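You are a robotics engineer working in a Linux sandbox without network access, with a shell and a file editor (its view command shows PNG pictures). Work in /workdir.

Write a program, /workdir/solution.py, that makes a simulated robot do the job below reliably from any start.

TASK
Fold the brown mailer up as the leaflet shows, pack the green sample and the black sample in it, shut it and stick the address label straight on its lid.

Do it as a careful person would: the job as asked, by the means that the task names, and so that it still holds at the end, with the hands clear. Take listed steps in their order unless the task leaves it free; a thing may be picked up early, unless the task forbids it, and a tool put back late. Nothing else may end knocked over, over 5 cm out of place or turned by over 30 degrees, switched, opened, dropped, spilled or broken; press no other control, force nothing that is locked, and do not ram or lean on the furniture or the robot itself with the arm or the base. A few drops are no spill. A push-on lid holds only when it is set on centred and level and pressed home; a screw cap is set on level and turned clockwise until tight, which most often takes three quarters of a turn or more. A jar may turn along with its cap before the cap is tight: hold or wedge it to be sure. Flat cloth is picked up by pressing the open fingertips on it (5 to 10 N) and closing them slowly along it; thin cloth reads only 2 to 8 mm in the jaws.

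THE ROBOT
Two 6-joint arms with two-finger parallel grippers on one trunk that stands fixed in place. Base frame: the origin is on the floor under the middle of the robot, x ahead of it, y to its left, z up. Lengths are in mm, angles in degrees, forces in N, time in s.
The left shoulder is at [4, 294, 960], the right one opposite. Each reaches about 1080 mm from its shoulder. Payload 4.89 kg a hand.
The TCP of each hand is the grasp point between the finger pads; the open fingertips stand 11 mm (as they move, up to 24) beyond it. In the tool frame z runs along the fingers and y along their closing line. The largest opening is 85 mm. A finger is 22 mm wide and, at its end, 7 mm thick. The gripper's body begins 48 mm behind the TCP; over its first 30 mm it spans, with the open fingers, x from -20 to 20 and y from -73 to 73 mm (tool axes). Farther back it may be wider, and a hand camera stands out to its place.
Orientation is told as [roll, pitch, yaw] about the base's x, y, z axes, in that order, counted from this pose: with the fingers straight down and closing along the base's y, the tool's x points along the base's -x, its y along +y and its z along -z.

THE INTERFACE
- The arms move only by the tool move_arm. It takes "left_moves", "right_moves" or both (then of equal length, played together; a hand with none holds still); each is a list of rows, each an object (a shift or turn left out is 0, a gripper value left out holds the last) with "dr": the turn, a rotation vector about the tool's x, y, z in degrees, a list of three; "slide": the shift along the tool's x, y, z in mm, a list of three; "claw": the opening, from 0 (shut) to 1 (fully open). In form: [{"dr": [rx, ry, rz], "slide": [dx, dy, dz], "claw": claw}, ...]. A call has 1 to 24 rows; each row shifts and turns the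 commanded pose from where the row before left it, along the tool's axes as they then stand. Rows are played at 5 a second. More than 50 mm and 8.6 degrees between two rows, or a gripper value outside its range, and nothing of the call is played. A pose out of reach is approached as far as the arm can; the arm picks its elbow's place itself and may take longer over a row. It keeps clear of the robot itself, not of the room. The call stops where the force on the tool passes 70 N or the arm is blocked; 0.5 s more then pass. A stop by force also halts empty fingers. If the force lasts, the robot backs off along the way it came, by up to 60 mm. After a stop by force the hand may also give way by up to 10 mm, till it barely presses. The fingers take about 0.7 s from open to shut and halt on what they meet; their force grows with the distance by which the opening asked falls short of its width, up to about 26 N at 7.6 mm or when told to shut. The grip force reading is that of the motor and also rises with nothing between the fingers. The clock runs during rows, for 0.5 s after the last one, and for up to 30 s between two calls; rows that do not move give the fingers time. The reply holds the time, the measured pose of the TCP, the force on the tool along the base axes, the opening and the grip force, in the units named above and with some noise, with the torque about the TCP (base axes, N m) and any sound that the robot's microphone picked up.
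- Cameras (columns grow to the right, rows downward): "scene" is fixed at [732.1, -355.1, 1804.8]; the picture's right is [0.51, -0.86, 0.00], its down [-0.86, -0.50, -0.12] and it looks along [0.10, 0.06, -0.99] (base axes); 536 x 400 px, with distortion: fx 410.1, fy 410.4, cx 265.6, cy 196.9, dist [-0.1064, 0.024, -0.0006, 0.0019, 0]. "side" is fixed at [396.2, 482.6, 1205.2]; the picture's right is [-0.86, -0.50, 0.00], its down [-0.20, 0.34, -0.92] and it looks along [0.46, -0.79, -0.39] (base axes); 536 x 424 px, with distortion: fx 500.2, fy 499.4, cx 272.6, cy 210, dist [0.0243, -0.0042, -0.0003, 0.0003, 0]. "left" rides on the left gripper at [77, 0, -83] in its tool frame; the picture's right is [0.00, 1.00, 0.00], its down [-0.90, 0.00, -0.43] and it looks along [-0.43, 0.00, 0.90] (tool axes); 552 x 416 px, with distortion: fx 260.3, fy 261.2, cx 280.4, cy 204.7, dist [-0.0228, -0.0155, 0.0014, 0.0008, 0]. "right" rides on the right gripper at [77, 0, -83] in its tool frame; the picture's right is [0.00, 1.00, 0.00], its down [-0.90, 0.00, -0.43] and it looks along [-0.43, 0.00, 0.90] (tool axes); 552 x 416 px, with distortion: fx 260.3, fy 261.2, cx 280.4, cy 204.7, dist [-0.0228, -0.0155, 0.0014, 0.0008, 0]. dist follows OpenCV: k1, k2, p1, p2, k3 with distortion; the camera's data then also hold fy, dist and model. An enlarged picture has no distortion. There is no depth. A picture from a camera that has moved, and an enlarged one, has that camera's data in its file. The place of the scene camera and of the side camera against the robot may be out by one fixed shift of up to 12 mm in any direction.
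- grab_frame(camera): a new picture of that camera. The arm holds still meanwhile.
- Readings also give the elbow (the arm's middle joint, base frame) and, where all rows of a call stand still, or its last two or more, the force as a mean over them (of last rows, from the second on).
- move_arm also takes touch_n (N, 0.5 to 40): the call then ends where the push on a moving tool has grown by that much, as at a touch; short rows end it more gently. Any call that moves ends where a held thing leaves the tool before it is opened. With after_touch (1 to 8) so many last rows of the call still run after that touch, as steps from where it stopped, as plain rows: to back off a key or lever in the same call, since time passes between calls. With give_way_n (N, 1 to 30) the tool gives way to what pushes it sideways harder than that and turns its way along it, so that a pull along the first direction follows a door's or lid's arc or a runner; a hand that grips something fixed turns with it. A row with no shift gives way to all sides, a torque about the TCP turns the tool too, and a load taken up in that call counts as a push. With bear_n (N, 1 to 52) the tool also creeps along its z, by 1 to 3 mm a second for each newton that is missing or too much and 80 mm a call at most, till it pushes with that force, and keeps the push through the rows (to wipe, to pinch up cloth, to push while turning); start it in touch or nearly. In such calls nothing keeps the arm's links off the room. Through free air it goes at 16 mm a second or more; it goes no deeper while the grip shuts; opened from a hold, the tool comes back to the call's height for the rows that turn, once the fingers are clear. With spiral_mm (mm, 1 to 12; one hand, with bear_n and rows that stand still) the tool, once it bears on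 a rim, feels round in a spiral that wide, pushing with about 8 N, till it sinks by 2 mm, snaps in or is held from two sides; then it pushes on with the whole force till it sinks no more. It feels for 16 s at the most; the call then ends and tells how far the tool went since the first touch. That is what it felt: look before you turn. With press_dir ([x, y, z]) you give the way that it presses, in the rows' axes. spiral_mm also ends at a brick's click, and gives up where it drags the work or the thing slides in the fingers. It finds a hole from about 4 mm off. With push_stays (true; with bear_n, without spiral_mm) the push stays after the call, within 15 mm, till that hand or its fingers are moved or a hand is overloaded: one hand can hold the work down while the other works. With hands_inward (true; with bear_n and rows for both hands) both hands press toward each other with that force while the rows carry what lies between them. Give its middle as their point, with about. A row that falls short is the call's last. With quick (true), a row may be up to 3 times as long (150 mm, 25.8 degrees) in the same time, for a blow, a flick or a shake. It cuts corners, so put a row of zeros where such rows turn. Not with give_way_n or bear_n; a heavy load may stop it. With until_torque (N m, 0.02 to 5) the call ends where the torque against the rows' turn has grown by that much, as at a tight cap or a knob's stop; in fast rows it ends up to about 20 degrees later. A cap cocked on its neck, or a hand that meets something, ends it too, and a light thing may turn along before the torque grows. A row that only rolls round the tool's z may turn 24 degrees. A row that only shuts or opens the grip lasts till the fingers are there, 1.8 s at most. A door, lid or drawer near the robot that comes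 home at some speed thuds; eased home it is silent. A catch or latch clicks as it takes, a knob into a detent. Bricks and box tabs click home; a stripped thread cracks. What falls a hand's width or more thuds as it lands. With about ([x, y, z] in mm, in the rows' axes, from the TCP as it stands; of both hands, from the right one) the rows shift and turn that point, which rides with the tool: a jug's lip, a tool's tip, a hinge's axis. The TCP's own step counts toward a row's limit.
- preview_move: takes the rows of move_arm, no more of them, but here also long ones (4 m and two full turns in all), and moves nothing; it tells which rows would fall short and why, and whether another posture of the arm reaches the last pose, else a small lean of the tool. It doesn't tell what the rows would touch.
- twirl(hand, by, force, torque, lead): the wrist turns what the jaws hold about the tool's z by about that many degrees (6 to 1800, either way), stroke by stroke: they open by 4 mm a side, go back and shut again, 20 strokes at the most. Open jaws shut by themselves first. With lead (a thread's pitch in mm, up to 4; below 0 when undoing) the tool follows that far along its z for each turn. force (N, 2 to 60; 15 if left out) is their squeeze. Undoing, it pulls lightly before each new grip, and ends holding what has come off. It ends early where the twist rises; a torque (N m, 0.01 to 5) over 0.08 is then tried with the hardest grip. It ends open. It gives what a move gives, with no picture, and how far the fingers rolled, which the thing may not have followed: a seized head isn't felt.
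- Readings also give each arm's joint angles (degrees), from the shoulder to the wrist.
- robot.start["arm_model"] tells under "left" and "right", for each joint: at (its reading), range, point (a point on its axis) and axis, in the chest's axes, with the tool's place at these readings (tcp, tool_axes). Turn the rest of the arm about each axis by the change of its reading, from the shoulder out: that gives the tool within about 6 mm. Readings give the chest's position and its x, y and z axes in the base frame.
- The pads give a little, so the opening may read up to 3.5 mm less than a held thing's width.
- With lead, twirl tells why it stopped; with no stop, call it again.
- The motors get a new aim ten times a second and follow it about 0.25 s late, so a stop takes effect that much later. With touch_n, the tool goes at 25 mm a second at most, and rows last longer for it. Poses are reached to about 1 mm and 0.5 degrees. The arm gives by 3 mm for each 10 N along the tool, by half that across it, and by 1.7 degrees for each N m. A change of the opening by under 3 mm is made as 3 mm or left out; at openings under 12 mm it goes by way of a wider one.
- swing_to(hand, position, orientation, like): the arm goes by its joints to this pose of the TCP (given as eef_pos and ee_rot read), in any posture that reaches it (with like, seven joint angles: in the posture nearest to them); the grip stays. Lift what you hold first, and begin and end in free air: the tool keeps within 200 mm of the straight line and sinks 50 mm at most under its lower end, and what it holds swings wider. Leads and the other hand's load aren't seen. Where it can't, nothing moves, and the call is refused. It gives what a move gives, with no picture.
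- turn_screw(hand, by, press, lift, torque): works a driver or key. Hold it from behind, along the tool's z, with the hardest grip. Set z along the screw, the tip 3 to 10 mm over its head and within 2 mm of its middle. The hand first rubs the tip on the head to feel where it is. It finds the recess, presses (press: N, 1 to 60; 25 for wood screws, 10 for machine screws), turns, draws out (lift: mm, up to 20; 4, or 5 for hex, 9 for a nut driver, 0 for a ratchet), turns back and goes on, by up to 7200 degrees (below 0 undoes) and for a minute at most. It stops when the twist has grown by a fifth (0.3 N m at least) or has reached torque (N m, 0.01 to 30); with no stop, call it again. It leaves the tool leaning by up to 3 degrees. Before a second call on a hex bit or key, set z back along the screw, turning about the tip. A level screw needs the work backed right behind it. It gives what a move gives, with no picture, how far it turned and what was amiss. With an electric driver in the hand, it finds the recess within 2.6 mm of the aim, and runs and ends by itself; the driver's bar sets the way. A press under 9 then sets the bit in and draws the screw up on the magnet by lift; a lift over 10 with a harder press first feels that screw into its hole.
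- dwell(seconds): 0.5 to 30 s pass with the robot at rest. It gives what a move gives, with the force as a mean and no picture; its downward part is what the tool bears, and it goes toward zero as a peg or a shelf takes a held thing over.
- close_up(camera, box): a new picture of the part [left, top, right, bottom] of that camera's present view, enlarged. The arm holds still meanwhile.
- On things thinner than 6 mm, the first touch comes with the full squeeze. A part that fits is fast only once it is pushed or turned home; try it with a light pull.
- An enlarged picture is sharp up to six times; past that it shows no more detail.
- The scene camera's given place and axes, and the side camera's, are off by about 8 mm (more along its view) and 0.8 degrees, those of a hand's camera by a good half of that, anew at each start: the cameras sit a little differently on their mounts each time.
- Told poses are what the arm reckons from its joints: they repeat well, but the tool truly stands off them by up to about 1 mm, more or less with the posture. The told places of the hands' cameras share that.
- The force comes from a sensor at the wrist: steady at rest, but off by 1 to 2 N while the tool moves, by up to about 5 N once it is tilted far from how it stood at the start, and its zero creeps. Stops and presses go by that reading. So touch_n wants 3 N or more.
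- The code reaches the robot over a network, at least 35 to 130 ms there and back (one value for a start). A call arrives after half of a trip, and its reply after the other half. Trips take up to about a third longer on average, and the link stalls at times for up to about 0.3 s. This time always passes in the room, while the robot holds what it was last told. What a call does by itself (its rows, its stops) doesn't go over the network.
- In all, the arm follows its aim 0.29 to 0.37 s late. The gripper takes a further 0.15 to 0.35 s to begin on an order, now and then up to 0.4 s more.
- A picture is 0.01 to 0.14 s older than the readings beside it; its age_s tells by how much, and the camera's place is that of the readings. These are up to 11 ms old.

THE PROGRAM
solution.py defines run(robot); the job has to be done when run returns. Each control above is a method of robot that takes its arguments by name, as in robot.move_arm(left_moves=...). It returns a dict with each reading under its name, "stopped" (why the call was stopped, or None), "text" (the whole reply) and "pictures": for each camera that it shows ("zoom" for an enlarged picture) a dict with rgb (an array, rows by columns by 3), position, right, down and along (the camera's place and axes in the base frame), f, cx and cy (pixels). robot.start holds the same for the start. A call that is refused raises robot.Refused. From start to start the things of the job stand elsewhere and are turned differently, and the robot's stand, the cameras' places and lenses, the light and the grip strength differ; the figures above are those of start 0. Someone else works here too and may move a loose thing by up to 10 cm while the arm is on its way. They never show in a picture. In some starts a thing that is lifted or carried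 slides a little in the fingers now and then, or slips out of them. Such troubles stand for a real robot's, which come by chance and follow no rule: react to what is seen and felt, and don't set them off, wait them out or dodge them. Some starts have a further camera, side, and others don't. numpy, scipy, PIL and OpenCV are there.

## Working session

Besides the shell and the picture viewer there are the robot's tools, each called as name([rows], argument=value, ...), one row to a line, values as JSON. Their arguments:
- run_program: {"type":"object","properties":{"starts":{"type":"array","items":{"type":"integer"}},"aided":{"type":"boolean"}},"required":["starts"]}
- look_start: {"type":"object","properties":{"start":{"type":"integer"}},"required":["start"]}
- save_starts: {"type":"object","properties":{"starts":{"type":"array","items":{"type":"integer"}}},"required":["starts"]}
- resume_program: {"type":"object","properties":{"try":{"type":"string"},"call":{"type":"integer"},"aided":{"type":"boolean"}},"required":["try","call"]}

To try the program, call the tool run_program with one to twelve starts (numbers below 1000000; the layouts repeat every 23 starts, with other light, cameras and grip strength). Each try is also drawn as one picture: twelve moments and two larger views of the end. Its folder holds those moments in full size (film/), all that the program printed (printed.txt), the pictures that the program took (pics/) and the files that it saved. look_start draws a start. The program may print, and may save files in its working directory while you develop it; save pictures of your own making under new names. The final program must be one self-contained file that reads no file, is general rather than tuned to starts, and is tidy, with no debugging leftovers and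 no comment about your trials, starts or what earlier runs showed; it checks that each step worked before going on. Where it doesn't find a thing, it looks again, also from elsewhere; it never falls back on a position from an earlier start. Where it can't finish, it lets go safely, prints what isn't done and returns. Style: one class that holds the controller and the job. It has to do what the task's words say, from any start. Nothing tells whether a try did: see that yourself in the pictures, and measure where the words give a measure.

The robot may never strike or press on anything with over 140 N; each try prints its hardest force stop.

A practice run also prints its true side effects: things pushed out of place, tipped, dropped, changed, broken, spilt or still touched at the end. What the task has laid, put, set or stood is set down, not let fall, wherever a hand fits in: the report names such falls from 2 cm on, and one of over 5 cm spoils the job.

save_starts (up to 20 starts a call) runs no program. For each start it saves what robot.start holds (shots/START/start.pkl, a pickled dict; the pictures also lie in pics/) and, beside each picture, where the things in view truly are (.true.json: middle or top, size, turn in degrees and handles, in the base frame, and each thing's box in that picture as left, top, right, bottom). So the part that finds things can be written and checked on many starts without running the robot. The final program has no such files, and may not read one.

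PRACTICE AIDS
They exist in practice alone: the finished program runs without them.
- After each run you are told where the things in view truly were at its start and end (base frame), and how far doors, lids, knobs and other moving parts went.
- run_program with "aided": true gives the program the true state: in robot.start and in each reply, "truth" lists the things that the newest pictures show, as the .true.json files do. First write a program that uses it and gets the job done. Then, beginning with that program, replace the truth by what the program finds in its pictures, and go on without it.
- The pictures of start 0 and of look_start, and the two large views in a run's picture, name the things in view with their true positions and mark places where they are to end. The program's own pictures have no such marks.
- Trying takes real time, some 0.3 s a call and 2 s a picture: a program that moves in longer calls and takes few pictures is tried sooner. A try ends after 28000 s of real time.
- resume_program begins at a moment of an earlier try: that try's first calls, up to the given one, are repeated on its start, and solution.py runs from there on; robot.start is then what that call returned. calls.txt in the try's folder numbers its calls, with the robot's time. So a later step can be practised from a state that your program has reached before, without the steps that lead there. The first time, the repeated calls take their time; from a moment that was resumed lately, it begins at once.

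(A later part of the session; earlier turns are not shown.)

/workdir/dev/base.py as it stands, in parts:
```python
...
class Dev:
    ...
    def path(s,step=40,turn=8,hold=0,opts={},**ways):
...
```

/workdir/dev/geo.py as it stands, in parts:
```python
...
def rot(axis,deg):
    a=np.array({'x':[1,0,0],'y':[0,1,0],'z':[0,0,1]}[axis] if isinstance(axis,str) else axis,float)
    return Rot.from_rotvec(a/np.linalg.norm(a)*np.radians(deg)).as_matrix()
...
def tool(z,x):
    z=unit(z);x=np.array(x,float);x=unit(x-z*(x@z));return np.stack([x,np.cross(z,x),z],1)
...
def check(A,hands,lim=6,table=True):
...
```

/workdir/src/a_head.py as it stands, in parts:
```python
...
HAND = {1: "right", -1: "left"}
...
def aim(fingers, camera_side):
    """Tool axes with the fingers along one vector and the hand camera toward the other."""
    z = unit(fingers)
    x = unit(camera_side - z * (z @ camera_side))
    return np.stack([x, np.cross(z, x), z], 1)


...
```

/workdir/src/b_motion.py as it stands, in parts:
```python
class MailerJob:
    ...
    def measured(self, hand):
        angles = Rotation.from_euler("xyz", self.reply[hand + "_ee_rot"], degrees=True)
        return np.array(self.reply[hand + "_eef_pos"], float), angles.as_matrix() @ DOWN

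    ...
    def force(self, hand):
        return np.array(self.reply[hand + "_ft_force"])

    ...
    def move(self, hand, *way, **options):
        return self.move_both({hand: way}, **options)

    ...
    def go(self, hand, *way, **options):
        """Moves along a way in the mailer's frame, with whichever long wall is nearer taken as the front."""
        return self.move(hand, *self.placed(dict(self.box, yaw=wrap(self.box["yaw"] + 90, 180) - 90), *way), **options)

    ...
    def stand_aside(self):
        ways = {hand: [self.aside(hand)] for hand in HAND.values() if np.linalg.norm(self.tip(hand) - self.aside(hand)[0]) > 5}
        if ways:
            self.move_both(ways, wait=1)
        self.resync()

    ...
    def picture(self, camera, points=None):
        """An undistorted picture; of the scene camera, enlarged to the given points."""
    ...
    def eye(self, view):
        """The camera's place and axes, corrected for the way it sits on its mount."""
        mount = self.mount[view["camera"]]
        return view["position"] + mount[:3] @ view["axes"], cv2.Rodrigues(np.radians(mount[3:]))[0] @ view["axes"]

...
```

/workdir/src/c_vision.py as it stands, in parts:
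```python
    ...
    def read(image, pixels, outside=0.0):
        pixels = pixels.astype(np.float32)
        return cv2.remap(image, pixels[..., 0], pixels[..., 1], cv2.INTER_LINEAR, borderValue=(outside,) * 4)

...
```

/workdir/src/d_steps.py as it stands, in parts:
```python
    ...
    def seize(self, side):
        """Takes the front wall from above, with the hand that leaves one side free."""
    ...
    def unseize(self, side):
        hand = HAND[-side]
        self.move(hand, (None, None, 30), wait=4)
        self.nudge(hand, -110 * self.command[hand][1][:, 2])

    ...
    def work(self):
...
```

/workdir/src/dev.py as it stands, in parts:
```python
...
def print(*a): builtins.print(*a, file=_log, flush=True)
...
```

```bash
cd /workdir && cat src/x.py src/dev.py dev/mk.py dev/R.sh dev/L.sh; cat dev/geo.py | head -150
```

```text
class Xp(Dev):
    def roll_inner_wall(self, side):
        hand = HAND[side]
        def astride(outside, inside):
            outside, inside = (np.array([side * u, -6, z]) for u, z in (outside, inside))
            return (outside + inside) / 2, aim(side * np.cross(Y, outside - inside), -Y), np.linalg.norm(outside - inside)
        self.seize(side)
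        self.go(hand, astride((245, 55), (213, 100)), astride((225, 25), (193, 70)))
        self.go(hand, astride((165, 25), (133, 70)), astride((135, 28), (103, 73)), astride((107, 43), (75, 88)), step=12)
        self.go(hand, astride((86, 45), (55, 90)), step=8, wait=1)
        self.go(hand, astride((84.8, 30), (35, 89)), step=6, wait=2)
        for height, inside in ((26, (28, 66)), (14, (31, 40)), (9, (43, 22)), (8, (58, 13)), (9, (75, 10))):
            self.go(hand, astride((84.8, height), inside), step=5, wait=3); print(self.measured(hand)[0], self.force(hand), np.array(self.reply[hand+'_moment'])*1000, self.force('right'))
            for cam in ('side', 'scene'):
                if cam in self.robot.start['pictures'] or cam=='side':
                    try:
                        p=self.robot.grab_frame(camera=cam)['pictures'][cam];c=self.project(dict(self.view('scene',p)),np.array([[658,-90,800.]]))[0];r=90 if cam=='side' else 50
                        cv2.imwrite('x_%s_%02d.png'%(cam,inside[0]),self.robot.close_up(camera=cam,box=[int(c[0]-r),int(c[1]-r),int(c[0]+r),int(c[1]+r)])['pictures']['zoom']['rgb'][:,:,::-1])
                    except Exception as e: print(e)
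            cv2.imwrite('x_r_%02d.png'%inside[0],self.robot.grab_frame(camera='right')['pictures']['right']['rgb'][:,:,::-1])
        point, axes, _ = astride((84.8, 9), (75, 10))
        self.go(hand, (point, axes, 0), wait=5)
        for d in ():
            self.go(hand, (point - d * Z, axes, 0), wait=1); print(d, self.measured(hand)[0])
        self.go(hand, (point, axes, 0), wait=1)
        self.go(hand, (point, axes, 30), wait=4)
        self.go(hand, (point + 70 * Z, axes), ((side * 100, -20, 110), axes), step=20)
        self.unseize(side)
def run(robot):
    try: Xp(robot).work()
    except Exception: print(traceback.format_exc())


# ================= development only =================
import builtins, pickle, os, traceback
_log = open('log.txt', 'w')
np.set_printoptions(precision=1, suppress=True, linewidth=200)
def print(*a): builtins.print(*a, file=_log, flush=True)
def short(k): return ''.join(w[0] for w in k.split()).upper() + ('t' if k.endswith('top') else '')
class Dev(MailerJob):
    def __init__(s, robot):
        s.over = False; s.truth = {}; s.seen = {}; s.n = 0; s.kept = []; s.fresh = {}
        if RESUME:
            pics = {c: robot.grab_frame(camera=c)['pictures'][c] for c in ('scene', 'left', 'right')}
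            s.n = RESUME['n'] + 3
            rep = robot.dwell(seconds=.5); s.n += 1
            robot.start.update({k: v for k, v in rep.items() if k != 'pictures'}); robot.start['pictures'] = pics; robot.start.setdefault('arm_model', RESUME['arm_model'])
        super().__init__(robot); s.take(robot.start)
        if RESUME:
            for k in ('box', 'shape', 'table', 'edge', 'mount', 'grey', 'opening'): setattr(s, k, RESUME[k])
    def take(s, rep):
        if rep.get('truth'):
            t = rep['truth']; t = t['things'] if isinstance(t, dict) else t
            s.seen = {x['name'].replace('brown mailer ', ''): x for x in t}; s.truth.update(s.seen); s.fresh.update(s.seen)
    def call(s, control, **k):
        rep = super().call(control, **k); s.take(rep); s.n += 1
        extra = [l for l in rep['text'].split('\n') if l and not l.startswith(('t:', 'left_', 'right_', 'chest', 'truth', 'stopped:')) and 'joints allow' not in l and 'as much as was asked' not in l]
        if extra and control != 'close_up': print('    #%d text:' % s.n, ' | '.join(extra)[:170])
        if control == 'move_arm':
            f = {h[0]: s.force(h).round().tolist() for h in HAND.values() if h + '_moves' in k}
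            if VERBOSE: print('    #%d' % s.n, f, [s.gap(h) for h in HAND.values()], s.tr() if VERBOSE > 1 else '')
        return rep
    def tr(s):
        m = s.truth.get('brown mailer')
        if not m: return ''
        return '[%d %d %d y%d t%d] ' % (*m['centre'], m['yaw'], m['tilt']) + ' '.join('%s=%.0f' % (short(k), v['now']) for k, v in sorted(s.seen.items()) if 'now' in v and abs(v['now']) > 3)
    def picture(s, camera, points=None):
        v = super().picture(camera, points); s.kept.append({k: v[k] for k in ('camera', 'rgb', 'f', 'centre', 'position', 'robot', 'axes')}); s.kept[-1]['n'] = s.n; return v
    def state(s): return dict(n=s.n, box=dict(s.box), shape=dict(s.shape), table=s.table, edge=s.edge, mount=dict(s.mount), grey=dict(s.grey), opening=dict(s.opening), arm_model=s.robot.start['arm_model'])
    def keep(s, tag, st, **more):
        os.makedirs('v', exist_ok=True)
        pickle.dump(dict(views=s.kept, state=st, after=s.state(), truth=dict(s.truth), **more), open('v/%04d_%s.pkl' % (s.n, tag), 'wb')); s.kept = []
    def err(s, t, name):
        m = s.truth.get(name)
        return 'err(%.1f %.1f %.1f)' % (t['x'] - m['centre'][0], t['y'] - m['centre'][1], wrap(t['yaw'] - m['yaw'], 180)) if m else ''
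    def match(s, views, thing, within=2.0):
        s.last_match = super().match(views, thing, within); return s.last_match
    def locate(s, doubts=()):
        s.stand_aside(); s.kept = []; s.fresh = {}; st = s.state()
        try: super().locate(doubts)
        finally:
            b = s.box; s.keep('locate', st, doubts=dict(doubts))
            tt = lambda k: s.fresh.get(k, {}).get('now')
            print('  #%d t%.0f locate' % (s.n, s.reply['t']), 'd%.0f y%.0f yaw%.1f' % (b['x'] - s.edge, b['y'], wrap(b['yaw'])), s.err(b, 'brown mailer'), 'm%.2f' % s.last_match,
                  ' '.join('%s=%.0f' % (short(k), b[k]) + ('/%.0f' % tt(k) if tt(k) is not None else '') for k in HINGES if k in doubts or k in('back wall','front wall') or (tt(k) is not None and abs(tt(k) - b[k]) > 6)))
    def confirm(s):
        s.kept = []; st = s.state()
        try: super().confirm()
        except RuntimeError: print('  #%d confirm FAILED m%.2f' % (s.n, s.last_match), s.err(s.box, 'brown mailer')); s.keep('confirm', st); raise
        if s.last_match < .65: print('  #%d confirm m%.2f' % (s.n, s.last_match), s.err(s.box, 'brown mailer')); s.keep('confirm', st)
    def calibrate(s, *sides):
        s.kept = []; st = s.state()
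        try: super().calibrate(*sides)
        finally: print('  #%d calibrate' % s.n, s.err(s.box, 'brown mailer'), 'm%.2f table %.1f edge %.0f' % (s.last_match, s.table, s.edge)); s.keep('cal', st)
    def pick(s, hand, sample, axes, width):
        s.kept = []; st = s.state()
        try: r = super().pick(hand, sample, axes, width)
        except RuntimeError: print('  #%d pick FAILED m%.2f' % (s.n, s.last_match), s.err(sample, sample['kind'])); s.keep('pick', st, sample=sample); raise
        print('  #%d pick' % s.n, hand, sample['kind'], 'at %.0f %.0f' % (r['x'], r['y']), 'tilt %.0f' % np.degrees(np.arccos(-axes[2, 2])), s.err(r, sample['kind']), 'gap', s.gap(hand)); return r
    def steps(s):
        skip = bool(RESUME)
        for name, step in super().steps():
            if skip and name != RESUME['step']:
                keep = dict(s.shape); continue
            if skip: s.shape = dict(RESUME['shape'])
            skip = False
            if name == STOP or s.over: return
            pickle.dump(dict(s.state(), step=name), open('state_%s.pkl' % name.replace(' ', '_'), 'wb'))
            print('== #%d t%.0f %s' % (s.n, s.reply['t'], name)); s.kept = []
            def guarded(step=step):
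                try: step()
                except BaseException: s.over = True; raise
            yield name, guarded
def run(robot):
    try: Dev(robot).work()
    except Exception: print(traceback.format_exc())
"""mk.py [final] | [stop=STEP] [v=N] [from=RUN:STEP]"""
import sys,pickle,base64,glob
a=dict(x.split('=',1) if '=' in x else (x,1) for x in sys.argv[1:])
src=''.join(open('/workdir/src/'+f).read() for f in('a_head.py','a2_model.py','b_motion.py','c_vision.py','d_steps.py'))
if 'final' not in a:
    src+=open('/workdir/src/dev.py').read()+'STOP=%r\nVERBOSE=%d\n'%(a.get('stop'),int(a.get('v',0)))
    if 'from' in a:
        r,st=a['from'].split(':');d=glob.glob('/workdir/runs/'+r+'*')[0];b=open(d+'/state_%s.pkl'%st.replace(' ','_'),'rb').read()
        src+='import base64\nRESUME=pickle.loads(base64.b64decode(%r))\n'%base64.b64encode(b);print('resume',d.split('/')[-1],'call',pickle.loads(b)['n'])
    else: src+='RESUME=None\n'
    if 'x' in a: src+=open('/workdir/src/x.py').read()
open('/workdir/solution.py','w').write(src);compile(src,'s','exec')
#!/bin/bash
cd /workdir; d=runs/$(ls runs | tail -1); echo $d $(date +%T); sed -E "s/($1)=-?[0-9]* ?//g; s/\.0,/,/g; s/\.0\]/]/g" $d/log.txt | cut -c1-170 | sed -n "${2:-1},${3:-70}p"
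#!/bin/bash
# L.sh [run prefix] : logs of the newest run
cd /workdir; n=${1:-$(ls runs | tail -1 | cut -c1-3)}
for d in runs/$n*; do echo "######## $d $(tail -1 $d/calls.txt)"; cat $d/log.txt; done; date +%T
"""offline geometry: mailer panels + grippers, distances and drawing (mailer frame, z=0 table)"""
import numpy as np, cv2
from scipy.spatial import ConvexHull
from scipy.spatial.transform import Rotation as Rot
np.set_printoptions(precision=1,suppress=True,linewidth=200)
def rot(axis,deg):
    a=np.array({'x':[1,0,0],'y':[0,1,0],'z':[0,0,1]}[axis] if isinstance(axis,str) else axis,float)
    return Rot.from_rotvec(a/np.linalg.norm(a)*np.radians(deg)).as_matrix()
def unit(v): v=np.array(v,float);return v/np.linalg.norm(v)
def tool(z,x):
    z=unit(z);x=np.array(x,float);x=unit(x-z*(x@z));return np.stack([x,np.cross(z,x),z],1)
def tip_len(o):
    s=(o/2-5.7)/57.5
    return 11+57.5*(np.sqrt(1-s*s)-0.768)
def rectp(u0,u1,v0,v1): return [(u0,v0),(u1,v0),(u1,v1),(u0,v1)]
P={'B':(None,None,None,rectp(-83.3,83.3,-41.5,41.5)),
 'F':('B',(0,-41.5),(-1,0),rectp(-80,80,-100.6,-41.5)),
 'K':('B',(0,41.5),(1,0),rectp(-80,80,41.5,100.6)),
 'L':('K',(0,100.6),(1,0),rectp(-73,73,100.6,180.1)),
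 'T':('L',(0,180.1),(1,0),[(-69,180.1),(69,180.1),(69,220),(57,232),(-57,232),(-69,220)])}
for s,n in((1,'r'),(-1,'l')):
    m=lambda L:[(s*u,v) for u,v in L]
    P['Ef'+n]=('F',(s*79.9,0),(0,-s),m([(79.9,-45),(118.5,-45),(118.5,-84),(95,-99),(79.9,-99)]))
    P['Ek'+n]=('K',(s*79.9,0),(0,-s),m([(79.9,45),(118.5,45),(118.5,84),(95,99),(79.9,99)]))
    P['W'+n]=('L',(s*72,0),(0,-s),m([(72,104),(92,108),(110,120),(123,138),(123,158),(72,175)]))
    P['O'+n]=('B',(s*83.3,0),(0,-s),m(rectp(83.3,142.4,-43.3,43.3)))
    P['P'+n]=('O'+n,(s*142.4,0),(0,-s),m(rectp(142.4,149.1,-41,41)))
    P['I'+n]=('P'+n,(s*149.1,0),(0,-s),m([(149.1,-39.5),(208.5,-36.3),(208.5,36.3),(149.1,39.5)]))
def frames(A):
    F={}
    for k,(par,pt,ax,poly) in P.items():
        if par is None: F[k]=(np.eye(3),np.zeros(3));continue
        R,t=F[par];Q=rot([ax[0],ax[1],0],A.get(k,0));p=np.array([pt[0],pt[1],1.45])
        F[k]=(R@Q,t+R@(p-Q@p))
    return F
_S={}
def samples(k):
    if k not in _S:
        poly=np.array(P[k][3],np.float32);pts=[]
        for a,b in zip(poly,np.roll(poly,-1,0)): pts+=list(np.linspace(a,b,int(np.linalg.norm(b-a)/1.5)+2))
        lo,hi=poly.min(0),poly.max(0)
        pts+=[(x,y) for x in np.arange(lo[0],hi[0],2.5) for y in np.arange(lo[1],hi[1],2.5) if cv2.pointPolygonTest(poly,(float(x),float(y)),False)>0]
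        _S[k]=np.c_[np.array(pts),np.full(len(pts),1.45)]
    return _S[k]
def prism(yz,x): return np.array([(sx*x,y,z) for y,z in yz for sx in(-1,1)],float)
def gripper(w):
    L=tip_len(w);h=w/2;G={}
    for s,n in((1,'+'),(-1,'-')):
        m=lambda Q:[(s*y,z) for y,z in Q]
        G['pad'+n]=prism(m([(h,L),(h+7.5,L),(h+7.5,L-37.5),(h,L-37.5)]),11)
        G['fol'+n]=prism(m([(h+7.5,L-20),(h+31,L-45),(h+31,L-57),(h+2,L-45),(h+2,L-37.5)]),14)
        G['lnk'+n]=prism(m([(h+3,L-42),(h+31,L-57),(max(57,h+28),-66),(40,-95),(7,-95),(7,-76)]),20)
    a=np.arange(12)*np.pi/6
    G['body']=np.array([(44*np.cos(t),44*np.sin(t),z) for t in a for z in(-76,-240)])
    G['cam']=np.array([(x,y,z) for x in(40,93) for y in(-16,16) for z in(-70,-100)],float)
    return G
def placed(tip,R,w):
    p=np.array(tip,float)-R[:,2]*tip_len(w)
    return {k:v@R.T+p for k,v in gripper(w).items()}
def dist(V,X):
    e=ConvexHull(V).equations
    return (X@e[:,:3].T+e[:,3]).max(1).min()
def dense(V):
    H=ConvexHull(V);t=np.linspace(0,1,12)[:,None]
    return np.concatenate([V[a]*(1-t)+V[b]*t for s in H.simplices for a,b in((s[0],s[1]),(s[1],s[2]),(s[0],s[2]))])
def check(A,hands,lim=6,table=True):
    F=frames(A);out=[];Gs=[placed(*h) for h in hands]
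    X={k:samples(k)@F[k][0].T+F[k][1] for k in P}
    for i,G in enumerate(Gs):
        for g,V in G.items():
            for k in P:
                d=dist(V,X[k])-1.45
                if d<lim: out.append('%d%s-%s:%.1f'%(i,g,k,d))
            if table and V[:,2].min()<lim and not g.startswith('pad'): out.append('%d%s-table:%.1f'%(i,g,V[:,2].min()))
    if len(Gs)==2:
        D={k:dense(v) for k,v in Gs[1].items()}
        out.append('hh %.0f %s %s'%min((dist(V,D[k]),g,k) for g,V in Gs[0].items() for k in D))
    return ' '.join(out)
def draw(A,hands,az=-60,el=25,sc=1.0,size=420,c=(0,20,70)):
    F=frames(A);R=tool(-np.array([np.cos(np.radians(el))*np.cos(np.radians(az)),np.cos(np.radians(el))*np.sin(np.radians(az)),np.sin(np.radians(el))]),[-np.sin(np.radians(az)),np.cos(np.radians(az)),0])
    img=np.full((size,size,3),235,np.uint8);zb=np.full((size,size),1e9);tris=[]
    for k in P:
        V=np.array([(u,v,z) for u,v in P[k][3] for z in(0,2.9)])@F[k][0].T+F[k][1];tris.append((V,(90,150,200)))
    for h,col in zip(hands,((110,110,110),(170,120,90))):
        tris+=[(V,col) for V in placed(*h).values()]
    Y,X=np.mgrid[:size,:size]
    for V,col in tris:
        Q=(V-c)@R*sc+[size/2,size/2,0];H=ConvexHull(Q)
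        for s,e in zip(H.simplices,H.equations):
            if e[2]>-1e-3: continue
            m=np.zeros((size,size),np.uint8);cv2.fillConvexPoly(m,np.round(Q[s,:2]*16).astype(np.int32),1,shift=4)
            ii=np.nonzero(m);z=np.clip(-(e[0]*ii[1]+e[1]*ii[0]+e[3])/e[2],Q[s,2].min(),Q[s,2].max());ok=z<zb[ii];ii=(ii[0][ok],ii[1][ok])
            zb[ii]=z[ok];img[ii]=np.array(col)*(0.7+0.45*(e[:3]@unit([-.4,-.7,-.6])))
    return img
```

```bash
cd /workdir && ls runs | tail -8; ls runs/048*; cat tmp/mont.py; dev/R.sh "RFE|RBE|LFE|LBE|ROW|RWT|RIW" 1 60
```

```text
044_start26
044_start38
044_start42
044_start44
045_start38
046_start38
047_start38
048_start38
calls.txt
film
film.png
log.txt
pics
printed.txt
solution.py
state_left_inner_wall.pkl
v
x_r_28.png
x_r_31.png
x_r_43.png
x_r_58.png
x_r_75.png
x_scene_28.png
x_scene_31.png
x_scene_43.png
x_scene_58.png
x_scene_75.png
x_side_28.png
x_side_31.png
x_side_43.png
x_side_58.png
x_side_75.png
import cv2,numpy as np,sys
def mont(files,out,cols=3,scale=1.0,labels=None):
    import os
    files=[f for f in files if os.path.exists(f)]
    ims=[]
    for i,f in enumerate(files):
        im=cv2.imread(f) if isinstance(f,str) else f
        if scale!=1: im=cv2.resize(im,None,fx=scale,fy=scale,interpolation=cv2.INTER_CUBIC if scale>1 else cv2.INTER_AREA)
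        im=im.copy()
        lab=labels[i] if labels else (f.split('/')[-1] if isinstance(f,str) else '')
        cv2.putText(im,lab,(4,16),cv2.FONT_HERSHEY_SIMPLEX,0.5,(0,255,255),1)
        ims.append(im)
    h=max(i.shape[0] for i in ims);w=max(i.shape[1] for i in ims)
    rows=(len(ims)+cols-1)//cols
    M=np.zeros((rows*h,cols*w,3),np.uint8)
    for k,im in enumerate(ims):
        r,c=divmod(k,cols);M[r*h:r*h+im.shape[0],c*w:c*w+im.shape[1]]=im
    cv2.imwrite(out,M)
if __name__=='__main__':
    mont(sys.argv[4:],sys.argv[1],int(sys.argv[2]),float(sys.argv[3]))
runs/048_start38 21:10:01
== #361 t559 left inner wall
    #362 {'r': [-0, 1, 0]} [50, 0] [658 -151 731 y-90 t0] BW=88 FW=90 RWTt=93
    #366 {'r': [0, 1, 1]} [50, 0] [658 -151 731 y-90 t0] BW=88 FW=90 LOW=44 RWTt=93
    #367 {'r': [-0, 1, 1]} [2.8, 0] [659 -151 732 y-90 t0] BW=88 FW=90 LOW=44 RWTt=93
    #368 {'l': [-2, -1, 1]} [2.8, 55.6] [659 -151 732 y-90 t0] BW=88 FW=90 RWTt=93
    #369 {'l': [-2, 0, 0]} [2.8, 55.6] [659 -151 732 y-90 t0] BW=88 FW=90 LIW=10 LOW=90 LWTt=12 RWTt=93
    #370 {'l': [-3, 1, 2]} [3.2, 56] [659 -152 731 y-90 t0] BW=88 FW=90 LIW=12 LOW=90 LWTt=33 RWTt=93
    #371 {'l': [-2, -0, 2]} [2.8, 78] [659 -151 731 y-90 t0] BW=88 FW=90 LIW=11 LOW=90 LWTt=50 RWTt=93
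    #372 {'l': [-1, -1, 2]} [2.8, 68.4] [659 -151 731 y-90 t0] BW=88 FW=90 LIW=11 LOW=90 LWTt=74 RWTt=93
[652.1 -85.1 790.1] [-1.  -0.6  1.9] [ 100. -110.  120.] [0.5 0.3 2.6]
    #373 {'l': [-1, 5, 7]} [3.2, 60.4] [659 -152 731 y-90 t0] BW=89 FW=90 LIW=14 LOW=88 LWTt=99 RWTt=93
[653.7 -83.2 777.2] [-1.1  5.1  7.4] [ -30. -440.  410.] [ 0.3 -1.7  2.7]
    #374 {'l': [-1, 8, 11]} [3.2, 44.8] [659 -153 731 y-91 t0] BW=89 FW=90 LIW=38 LOW=88 LWTt=98 RWTt=93
[654.2 -78.3 772.1] [-1.2  8.3 11.3] [-580. -680.  540.] [ 0.4 -3.4  2.9]
    #375 {'l': [-0, 11, 14]} [3.2, 28.4] [659 -154 731 y-91 t0] BW=89 FW=90 LIW=62 LOW=89 LWTt=98 RWTt=93
[654.5 -72.9 770.6] [-0.3 11.1 13.7] [-1200.  -820.   740.] [ 0.1 -5.4  2.4]
    #376 {'l': [1, -5, 17]} [3.6, 16.8] [659 -154 731 y-91 t0] BW=89 FW=90 LIW=94 LOW=89 LWTt=76 RWTt=93
[654.6 -72.5 773.7] [ 1.3 -4.6 16.9] [-1270.  -740.   280.] [ 0.2 -2.6  2.9]
    #377 {'l': [1, -5, 19]} [3.6, 15.6] [659 -154 731 y-91 t0] BW=89 FW=90 LIW=98 LOW=89 LWTt=74 RWTt=93
    #378 {'l': [1, -5, 19]} [3.6, 15.2] [659 -154 731 y-91 t0] BW=89 FW=90 LIW=99 LOW=89 LWTt=74 RWTt=93
    #379 {'l': [-1, 1, 19]} [3.2, 30] [659 -154 731 y-91 t0] BW=89 FW=90 LIW=99 LOW=89 LWTt=73 RWTt=93
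    #380 {'l': [-1, 0, -0]} [2.8, 30] [659 -151 732 y-90 t0] BW=89 FW=90 LIW=57 LOW=52 LWTt=57 RWTt=93
    #381 {'r': [-0, 1, 1]} [30, 30] [658 -151 731 y-90 t0] BW=89 FW=90 LIW=57 LOW=52 LWTt=57 RWTt=93
    #382 {'r': [0, 1, -0]} [30, 30] [658 -151 731 y-90 t0] LIW=57 LOW=52 LWTt=57 RWTt=93
    #383 {'r': [-0, 2, -0], 'l': [-2, -0, -0]} [0, 0] [658 -151 731 y-90 t0] LIW=57 LOW=52 LWTt=57 RWTt=93
  #386 t603 locate d60 y-151 yaw-89.6 err(0.4 0.3 0.4) m0.97 FW=89 BW=87 RWTt=84/93 /87 LOW=51/52 LWTt=74/57 LIW=43/57
    #387 {'r': [-0, 0, 1]} [50, 0] [658 -151 731 y-90 t0] BW=89 FW=90 LIW=57 RWTt=93
    #391 {'r': [-0, 1, 0]} [50, 0] [658 -151 731 y-90 t0] BW=89 FW=90 LIW=57 LOW=52 RWTt=93
    #392 {'r': [0, 0, 1]} [2.8, 0] [659 -151 732 y-90 t0] BW=89 FW=90 LIW=57 LOW=52 RWTt=93
    #393 {'l': [-3, -1, 1]} [2.8, 55.2] [659 -151 732 y-90 t0] BW=89 FW=90 LIW=57 LWTt=57 RWTt=93
    #394 {'l': [-3, -1, 1]} [2.8, 55.2] [659 -152 732 y-90 t0] BW=89 FW=90 LIW=57 LOW=60 LWTt=57 RWTt=93
    #395 {'l': [-3, 0, 1]} [2.8, 55.6] [659 -152 732 y-90 t0] BW=89 FW=90 LIW=57 LOW=85 LWTt=57 RWTt=93
    #396 {'l': [-2, 0, 1]} [2.8, 77.6] [659 -152 732 y-90 t0] BW=89 FW=90 LIW=57 LOW=84 LWTt=56 RWTt=93
    #397 {'l': [-2, 0, 0]} [2.8, 70] [659 -152 732 y-90 t0] BW=89 FW=90 LIW=57 LOW=83 LWTt=56 RWTt=93
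[652.5 -83.9 790.1] [-1.8  0.2  0. ] [ 180. -220.  170.] [-0.2 -0.9  0.3]
    #398 {'l': [-2, 3, 5]} [3.2, 60.4] [659 -152 732 y-90 t0] BW=89 FW=90 LIW=65 LOW=79 LWTt=57 RWTt=93
[653.4 -82.9 777.4] [-2.3  3.2  5.2] [  10. -410.  280.] [-0.4 -2.6  0.4]
    #399 {'l': [-1, -1, 12]} [3.2, 46] [659 -152 731 y-90 t0] FW=90 LIW=122 LOW=86 LWTt=12 RWTt=93
[653.8 -80.9 774.1] [-1.2 -1.3 12. ] [-490. -580.  420.] [-0.6 -0.4  0.4]
    #400 text: stopped in row 3 (left hand): the held thing left the tool; the commanded pose is now the measured one
    #400 {'l': [-1, -0, 3]} [3.2, 27.2] [659 -152 732 y-90 t0] BW=90 FW=90 LIW=104 LOW=88 LWTt=56 RWTt=93
    #401 {'l': [-1, 8, 16]} [3.2, 27.2] [659 -153 732 y-91 t0] BW=90 FW=90 LIW=102 LOW=89 LWTt=58 RWTt=93
[654.1 -73.2 771.9] [-0.8  7.8 16.5] [-650. -940.  450.] [ 0.2 -2.3  0.4]
    #402 {'l': [2, -1, 15]} [3.2, 15.6] [659 -153 732 y-91 t0] FW=90 LIW=114 LLW=3 LOW=90 LWTt=62 RWTt=93
[654.5 -70.4 771.9] [ 1.5 -1.3 15. ] [-1480.  -970.   800.] [-1.5  0.5  0.9]
    #403 {'l': [1, -3, 16]} [3.2, 15.6] [659 -152 732 y-91 t0] FW=90 LIW=119 LLW=3 LOW=90 LWTt=61 RWTt=93
    #404 {'l': [2, -3, 16]} [3.2, 15.6] [659 -152 732 y-91 t0] FW=90 LIW=119 LLW=3 LOW=90 LWTt=60 RWTt=93
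    #405 {'l': [-1, 6, 20]} [3.2, 30.8] [659 -153 732 y-91 t0] FW=90 LIW=107 LOW=89 LWTt=61 RWTt=93
    #406 {'l': [-1, -0, 0]} [2.8, 30.4] [659 -152 732 y-90 t0] BW=90 FW=90 LIW=69 LWTt=42 RWTt=93
    #407 {'r': [-0, 1, 0]} [30, 30.4] [659 -152 731 y-90 t0] BW=90 FW=90 LIW=69 LWTt=42 RWTt=93
    #408 {'r': [0, 1, 0]} [30, 30.4] [659 -152 731 y-90 t0] LIW=69 LOW=52 LWTt=42 RWTt=93
    #409 {'r': [-0, 2, -0], 'l': [-2, -1, -0]} [0, 0] [659 -152 731 y-90 t0] LIW=69 LOW=52 LWTt=42 RWTt=93
  #412 t648 locate d61 y-151 yaw-90.0 err(0.3 1.1 -0.0) m0.98 FW=88 BW=86 RWTt=84/93 /87 LOW=50/52 LWTt=72/42 LIW=42/69
    #413 {'r': [-1, 0, 1]} [50, 0] [659 -152 731 y-90 t0] BW=90 FW=90 LIW=69 RWTt=93
    #417 {'r': [-0, 0, 0]} [50, 0] [659 -152 731 y-90 t0] BW=90 FW=90 LIW=69 RWTt=93
    #418 {'r': [-1, 1, 1]} [2.8, 0] [660 -152 731 y-90 t0] BW=90 FW=90 LIW=69 RWTt=93
    #419 {'l': [-3, -1, 1]} [2.8, 55.2] [660 -152 732 y-90 t0] BW=90 FW=90 LIW=69 LWTt=42 RWTt=93
    #420 {'l': [-2, -1, 0]} [2.8, 55.2] [660 -152 732 y-90 t0] FW=90 LIW=69 LOW=61 LWTt=42 RWTt=93
    #421 {'l': [-2, -0, 1]} [2.8, 55.2] [660 -152 732 y-90 t0] FW=90 LIW=69 LOW=86 LWTt=42 RWTt=93
    #422 {'l': [-2, 0, 1]} [2.8, 78] [660 -152 732 y-90 t0] FW=90 LIW=69 LOW=85 LWTt=41 RWTt=93
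```

```bash
cd /workdir && rm -f tmp/a.png; python3 tmp/mont.py tmp/a.png 3 0.9 runs/048_start38/x_scene_{28,43,75}.png runs/048_start38/x_side_{28,43,75}.png
```

```text
(no output)
```

View /workdir/tmp/a.png

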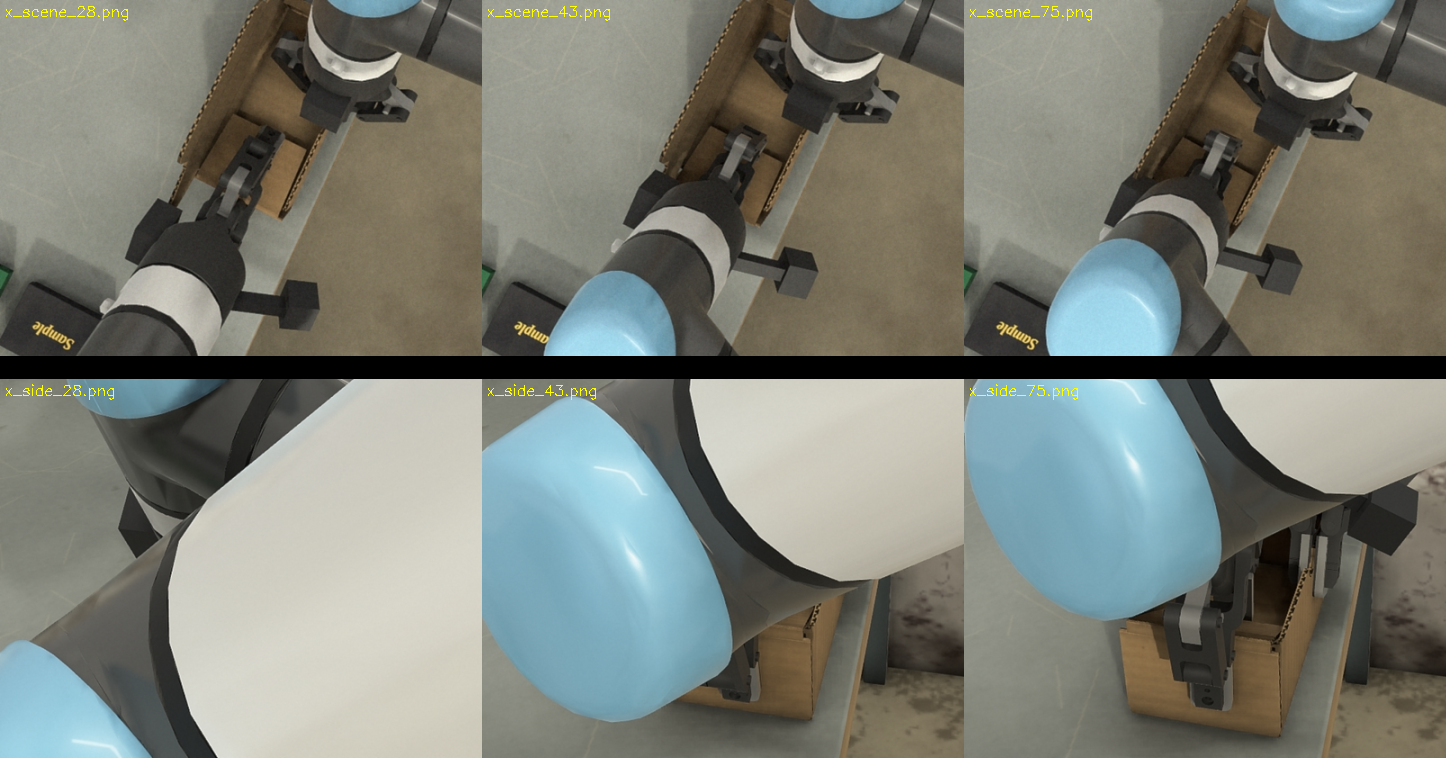

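```bash
cd /workdir && python3 - <<'E'
s=open('dev/geo.py').read()
if "'blk'" not in s:
    s=s.replace("    return G\ndef placed","    G['blk']=np.array([(x,y,z) for x in(-30,-63) for y in(-20,20) for z in(-80,-125)],float)\n    return G\ndef placed")
    open('dev/geo.py','w').write(s)
E
cat > tmp/t1.py <<'E'
import sys; sys.path.insert(0,'dev')
from geo import *
X,Y,Z=np.eye(3)
def lean(side,outward,forward=0,cs=-Y): return tool(-side*X*np.tan(np.radians(outward))+Y*np.tan(np.radians(forward))-Z,cs)
side=1
for fw,v0,hold_u,hold_lean in((0,-6,10,22),(12,-6,10,22),(15,-4,10,22),(15,-4,25,22),(15,-4,25,28)):
    print('---',fw,v0,hold_u,hold_lean)
    holder=(np.array([-hold_u,-41.5,30]),lean(-1,hold_lean,0,-X),3)
    def astride(o,i):
        T=rot('x',fw);p0=np.array([0,v0,10])
        o,i=(p0+T@np.array([u,0,z-10]) for u,z in(o,i))
        return (o+i)/2,tool(np.cross(T@Y,o-i),-T@Y),np.linalg.norm(o-i)
    for (o,i),(P_,I_) in ((((84.8,30),(35,89)),(74,11)),(((84.8,28),(28,66)),(99,14)),(((84.8,22),(31,40)),(98,38)),(((84.8,15),(43,22)),(98,55)),(((84.8,11),(58,12.5)),(98,70)),(((84.8,10),(75,10)),(90,90))):
        A=dict(F=90,K=88,Efr=90,Ekr=90,Efl=90,Ekl=90,Or=90,Pr=P_,Ir=I_,Ol=45)
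        r=check(A,[astride(o,i),holder],lim=8)
        print(o,i,' '.join(w for w in r.split(' ') if not (w.startswith('1pad') or w.startswith('1fol') or w.startswith('0pad'))))
E
python3 tmp/t1.py
```

```text
--- 0 -6 10 22
(84.8, 30) (35, 89) 0body-Wr:5.9 0blk-Wr:6.7 1lnk+-F:2.8 1lnk--F:2.8 hh 33 pad+ lnk+
(84.8, 28) (28, 66) 0body-Wr:5.9 0blk-Wr:-0.6 1lnk+-F:2.8 1lnk--F:2.8 hh 22 pad+ fol+
(84.8, 22) (31, 40) 0body-Wr:5.9 0blk-L:-3.1 0blk-T:2.6 0blk-Wr:-4.8 1lnk+-F:2.8 1lnk--F:2.8 hh 20 pad+ pad+
(84.8, 15) (43, 22) 0body-L:7.1 0body-Wr:5.7 0blk-L:-11.8 0blk-T:-6.4 0blk-Wr:-12.5 1lnk+-F:2.8 1lnk--F:2.8 hh 27 fol+ lnk+
(84.8, 11) (58, 12.5) 0fol--Efr:7.5 0fol--Ekr:7.5 0fol--Or:4.2 0fol--Pr:5.0 0lnk--Or:4.5 0lnk--Pr:4.5 0body-L:6.3 0body-Wr:5.5 0blk-L:-12.5 0blk-T:-11.9 0blk-Wr:-12.6 1lnk+-F:2.8 1lnk--F:2.8 hh 29 body blk
(84.8, 10) (75, 10) 0fol+-Efr:5.5 0fol+-Ekr:5.5 0fol+-Pr:5.1 0fol+-Ir:2.2 0lnk+-Efr:6.3 0lnk+-Ekr:6.4 0lnk+-Pr:3.0 0lnk+-Ir:3.0 0fol--Efr:5.4 0fol--Ekr:5.4 0fol--Or:2.1 0fol--Pr:5.0 0lnk--Efr:6.3 0lnk--Ekr:6.4 0lnk--Or:2.9 0lnk--Pr:2.9 0body-L:7.1 0body-Wr:5.5 0blk-L:-12.6 0blk-T:-10.5 0blk-Wr:-12.6 1lnk+-F:2.8 1lnk--F:2.8 hh 30 body blk
--- 12 -6 10 22
(84.8, 30) (35, 89) 1lnk+-F:2.8 1lnk--F:2.8 hh 31 pad+ lnk-
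(84.8, 28) (28, 66) 1lnk+-F:2.8 1lnk--F:2.8 hh 21 pad+ fol+
(84.8, 22) (31, 40) 1lnk+-F:2.8 1lnk--F:2.8 hh 21 pad+ pad+
(84.8, 15) (43, 22) 0lnk+-F:2.8 1lnk+-F:2.8 1lnk--F:2.8 hh 25 fol+ fol-
(84.8, 11) (58, 12.5) 0lnk+-F:2.8 0fol--Efr:7.5 0fol--Or:4.1 0fol--Pr:4.6 0lnk--F:7.2 0lnk--Efr:7.4 0lnk--Or:3.9 0lnk--Pr:3.9 1lnk+-F:2.8 1lnk--F:2.8 hh 25 body blk
(84.8, 10) (75, 10) 0fol+-Efr:5.5 0fol+-Ekr:6.3 0fol+-Pr:2.7 0fol+-Ir:2.2 0lnk+-F:2.8 0lnk+-Efr:6.2 0lnk+-Ekr:6.5 0lnk+-Pr:2.9 0lnk+-Ir:2.9 0fol--Efr:5.4 0fol--Ekr:6.3 0fol--Or:2.0 0fol--Pr:2.7 0lnk--F:6.1 0lnk--Efr:6.2 0lnk--Ekr:6.5 0lnk--Or:2.8 0lnk--Pr:2.8 1lnk+-F:2.8 1lnk--F:2.8 hh 26 body blk
--- 15 -4 10 22
(84.8, 30) (35, 89) 1lnk+-F:2.8 1lnk--F:2.8 hh 29 pad+ lnk-
(84.8, 28) (28, 66) 1lnk+-F:2.8 1lnk--F:2.8 hh 20 pad+ fol+
(84.8, 22) (31, 40) 0fol+-F:7.7 0lnk+-F:7.2 1lnk+-F:2.8 1lnk--F:2.8 hh 22 pad+ pad+
(84.8, 15) (43, 22) 0fol+-F:7.7 0lnk+-F:1.7 1lnk+-F:2.8 1lnk--F:2.8 hh 24 fol+ fol-
(84.8, 11) (58, 12.5) 0fol+-F:7.7 0lnk+-F:1.7 0fol--Efr:7.5 0fol--Or:4.1 0fol--Pr:4.6 0lnk--F:7.0 0lnk--Efr:7.2 0lnk--Or:3.6 0lnk--Pr:3.7 1lnk+-F:2.8 1lnk--F:2.8 hh 25 body blk
(84.8, 10) (75, 10) 0fol+-F:7.7 0fol+-Efr:5.5 0fol+-Ekr:6.5 0fol+-Pr:2.3 0fol+-Ir:2.2 0lnk+-F:1.7 0lnk+-Efr:6.2 0lnk+-Ekr:6.6 0lnk+-Pr:2.9 0lnk+-Ir:2.9 0fol--Efr:5.4 0fol--Ekr:6.5 0fol--Or:2.1 0fol--Pr:2.3 0lnk--F:6.1 0lnk--Efr:6.2 0lnk--Ekr:6.6 0lnk--Or:2.8 0lnk--Pr:2.8 1lnk+-F:2.8 1lnk--F:2.8 hh 26 body blk
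--- 15 -4 25 22
(84.8, 30) (35, 89) 1lnk+-F:2.8 1lnk--F:2.8 hh 40 pad+ lnk-
(84.8, 28) (28, 66) 1lnk+-F:2.8 1lnk--F:2.8 hh 31 pad+ fol+
(84.8, 22) (31, 40) 0fol+-F:7.7 0lnk+-F:7.2 1lnk+-F:2.8 1lnk--F:2.8 hh 36 pad+ pad+
(84.8, 15) (43, 22) 0fol+-F:7.7 0lnk+-F:1.7 1lnk+-F:2.8 1lnk--F:2.8 hh 38 fol+ fol-
(84.8, 11) (58, 12.5) 0fol+-F:7.7 0lnk+-F:1.7 0fol--Efr:7.5 0fol--Or:4.1 0fol--Pr:4.6 0lnk--F:7.0 0lnk--Efr:7.2 0lnk--Or:3.6 0lnk--Pr:3.7 1lnk+-F:2.8 1lnk--F:2.8 hh 40 body blk
(84.8, 10) (75, 10) 0fol+-F:7.7 0fol+-Efr:5.5 0fol+-Ekr:6.5 0fol+-Pr:2.3 0fol+-Ir:2.2 0lnk+-F:1.7 0lnk+-Efr:6.2 0lnk+-Ekr:6.6 0lnk+-Pr:2.9 0lnk+-Ir:2.9 0fol--Efr:5.4 0fol--Ekr:6.5 0fol--Or:2.1 0fol--Pr:2.3 0lnk--F:6.1 0lnk--Efr:6.2 0lnk--Ekr:6.6 0lnk--Or:2.8 0lnk--Pr:2.8 1lnk+-F:2.8 1lnk--F:2.8 hh 41 body blk
--- 15 -4 25 28
(84.8, 30) (35, 89) 1lnk+-F:2.8 1lnk--F:2.8 1cam-Il:-1.2 hh 44 pad+ lnk-
(84.8, 28) (28, 66) 1lnk+-F:2.8 1lnk--F:2.8 1cam-Il:-1.2 hh 32 pad+ fol+
(84.8, 22) (31, 40) 0fol+-F:7.7 0lnk+-F:7.2 1lnk+-F:2.8 1lnk--F:2.8 1cam-Il:-1.2 hh 37 pad+ pad+
(84.8, 15) (43, 22) 0fol+-F:7.7 0lnk+-F:1.7 1lnk+-F:2.8 1lnk--F:2.8 1cam-Il:-1.2 hh 40 fol+ fol-
(84.8, 11) (58, 12.5) 0fol+-F:7.7 0lnk+-F:1.7 0fol--Efr:7.5 0fol--Or:4.1 0fol--Pr:4.6 0lnk--F:7.0 0lnk--Efr:7.2 0lnk--Or:3.6 0lnk--Pr:3.7 1lnk+-F:2.8 1lnk--F:2.8 1cam-Il:-1.2 hh 44 fol+ pad-
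(84.8, 10) (75, 10) 0fol+-F:7.7 0fol+-Efr:5.5 0fol+-Ekr:6.5 0fol+-Pr:2.3 0fol+-Ir:2.2 0lnk+-F:1.7 0lnk+-Efr:6.2 0lnk+-Ekr:6.6 0lnk+-Pr:2.9 0lnk+-Ir:2.9 0fol--Efr:5.4 0fol--Ekr:6.5 0fol--Or:2.1 0fol--Pr:2.3 0lnk--F:6.1 0lnk--Efr:6.2 0lnk--Ekr:6.6 0lnk--Or:2.8 0lnk--Pr:2.8 1lnk+-F:2.8 1lnk--F:2.8 1cam-Il:-1.2 hh 47 lnk+ lnk-
```

```bash
cd /workdir && cat > src/x.py <<'E'
class Xp(Dev):
    def roll_inner_wall(self, side):
        hand = HAND[side]
        def astride(outside, inside):
            outside, inside = (np.array([side * u, -2 - z * 0.21, z]) for u, z in (outside, inside))
            return (outside + inside) / 2, aim(side * np.cross(Y + 0.21 * Z, outside - inside), -Y - 0.21 * Z), np.linalg.norm(outside - inside)
        self.seize(side)
        self.go(hand, astride((245, 55), (213, 100)), astride((225, 25), (193, 70)))
        self.go(hand, astride((165, 25), (133, 70)), astride((135, 28), (103, 73)), astride((107, 43), (75, 88)), step=12)
        self.go(hand, astride((86, 45), (55, 90)), step=8, wait=1)
        self.go(hand, astride((84.8, 30), (35, 89)), step=6, wait=2)
        for height, inside in ((28, (28, 66)), (22, (31, 40)), (15, (43, 22)), (11, (58, 12.5)), (10, (75, 10))):
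            self.go(hand, astride((84.8, height), inside), step=5, wait=3); print(self.measured(hand)[0], self.command[hand][0], self.force(hand), np.array(self.reply[hand+'_moment'])*1000)
        point, axes, _ = astride((84.8, 10), (75, 10))
        self.go(hand, (point, axes, 0), wait=5)
        for d in (2, 4):
            self.go(hand, (point - d * Z, axes, 0), wait=2); print(d, self.measured(hand)[0])
        self.go(hand, (point, axes, 0), wait=1)
        self.go(hand, (point, axes, 30), wait=4)
        self.go(hand, (point - 70 * axes[:, 2], axes), ((side * 100, -30, 110), axes), step=20)
        self.unseize(side)
        self.stand_aside()
        self.move('left', ((560, -20, 900), aim(-Z, X), 0), wait=2)
        self.move('right', ((560, -230, 1050), aim((0, 1, 0), -Z), 85), wait=2)
        vs = [self.picture('right')]; ps = [self.measured('left')]
        self.move('left', ((560, -20, 900), aim(-Z, Y), 0), wait=2)
        vs.append(self.picture('right')); ps.append(self.measured('left'))
        pickle.dump((vs, ps, self.mount), open('blk.pkl', 'wb'))
        self.over = True
        raise TimeoutError('x')
def run(robot):
    try: Xp(robot).work()
    except Exception: print(traceback.format_exc())
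E
python3 dev/mk.py from="044_start38:left inner wall" stop="back wall upright" v=2 x
```

```text
resume 044_start38 call 357
```

resume_program(try="044_start38", call=357, aided=true)

```text
start 38: the program ran to its end; ended at 613 s after 35 calls; force stops 0; side effects: none; picture: runs/049_start38/film.png
truly, at the start (base frame, mm): brown mailer middle [723.0, -459.0, 731.0], turned -101.0 degrees; green sample middle [676.0, -246.0, 738.0], turned 6.0 degrees; brown mailer inside top [727.0, -459.0, 733.0], turned -101.0 degrees; black sample middle [705.0, -75.0, 738.0], turned -22.0 degrees; address label middle [760.0, -758.0, 806.0], turned -73.0 degrees; brown mailer right front ear middle [636.0, -541.0, 731.0], turned to -0.0 degrees (shut 90.0, open 0.0); brown mailer front wall middle [654.0, -445.0, 731.0], turned to 0.0 degrees (shut 90.0, open 0.0); brown mailer left inner wall middle [758.0, -284.0, 731.0], turned to -0.0 degrees (shut 90.0, open 0.0); brown mailer right outer wall middle [701.0, -569.0, 731.0], turned to -0.0 degrees (shut 90.0, open 0.0); brown mailer right wall top middle [695.0, -602.0, 731.0], turned to -0.0 degrees (shut 90.0, open 0.0); brown mailer left front ear middle [674.0, -349.0, 731.0], turned to -0.0 degrees (shut 90.0, open 0.0); brown mailer right inner wall middle [689.0, -633.0, 731.0], turned to -0.0 degrees (shut 90.0, open 0.0); brown mailer left wall top middle [752.0, -315.0, 731.0], turned to -0.0 degrees (shut 90.0, open 0.0); brown mailer left outer wall middle [745.0, -348.0, 731.0], turned to -0.0 degrees (shut 90.0, open 0.0)
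truly, at the end (base frame, mm): brown mailer middle [658.0, -151.0, 731.0], turned -90.0 degrees; green sample middle [858.0, 108.0, 738.0], turned 0.0 degrees; brown mailer inside top [662.0, -151.0, 733.0], turned -90.0 degrees; black sample middle [758.0, 107.0, 738.0], turned 0.0 degrees; address label middle [760.0, -758.0, 806.0], turned -73.0 degrees; brown mailer right lid wing middle [701.0, -244.0, 829.0], turned to 0.0 degrees (shut 90.0, open 0.0); brown mailer left lid wing middle [700.0, -58.0, 829.0], turned to -0.8 degrees (shut 90.0, open 0.0); brown mailer left wall top middle [658.0, -71.0, 791.0], turned to 80.5 degrees (shut 90.0, open 0.0); brown mailer right wall top middle [658.0, -231.0, 790.0], turned to 92.7 degrees (shut 90.0, open 0.0); brown mailer left front ear middle [634.0, -71.0, 759.0], turned to 89.3 degrees (shut 90.0, open 0.0); brown mailer right outer wall middle [658.0, -234.0, 761.0], turned to 89.5 degrees (shut 90.0, open 0.0); brown mailer left outer wall middle [658.0, -67.0, 761.0], turned to 89.6 degrees (shut 90.0, open 0.0); brown mailer left inner wall middle [658.0, -74.0, 763.0], turned to 98.7 degrees (shut 90.0, open 0.0); brown mailer right inner wall middle [658.0, -227.0, 762.0], turned to 86.6 degrees (shut 90.0, open 0.0); brown mailer tuck flap middle [701.0, -151.0, 896.0], turned to 1.0 degrees (shut 90.0, open 0.0); brown mailer right back ear middle [682.0, -231.0, 759.0], turned to 89.3 degrees (shut 90.0, open 0.0)
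truly, parts that move: brown mailer right front ear turns from 90 (shut) to 0 (open) degrees: -0 at the start, -0 to -0 on the way, -0 at the end; brown mailer front wall turns from 90 (shut) to 0 (open) degrees: 0 at the start, 0 to 90.1 on the way, 90 at the end; brown mailer left inner wall turns from 90 (shut) to 0 (open) degrees: -0 at the start, -0 to 108.7 on the way, 98.7 at the end; brown mailer right outer wall turns from 90 (shut) to 0 (open) degrees: -0 at the start, -0 to 89.5 on the way, 89.5 at the end; brown mailer right wall top turns from 90 (shut) to 0 (open) degrees: -0 at the start, -0 to 92.7 on the way, 92.7 at the end; brown mailer left front ear turns from 90 (shut) to 0 (open) degrees: -0 at the start, -0 to 90.1 on the way, 89.3 at the end; brown mailer right inner wall turns from 90 (shut) to 0 (open) degrees: -0 at the start, -0 to 86.6 on the way, 86.6 at the end; brown mailer left wall top turns from 90 (shut) to 0 (open) degrees: -0 at the start, -0.1 to 99.4 on the way, 80.5 at the end
```

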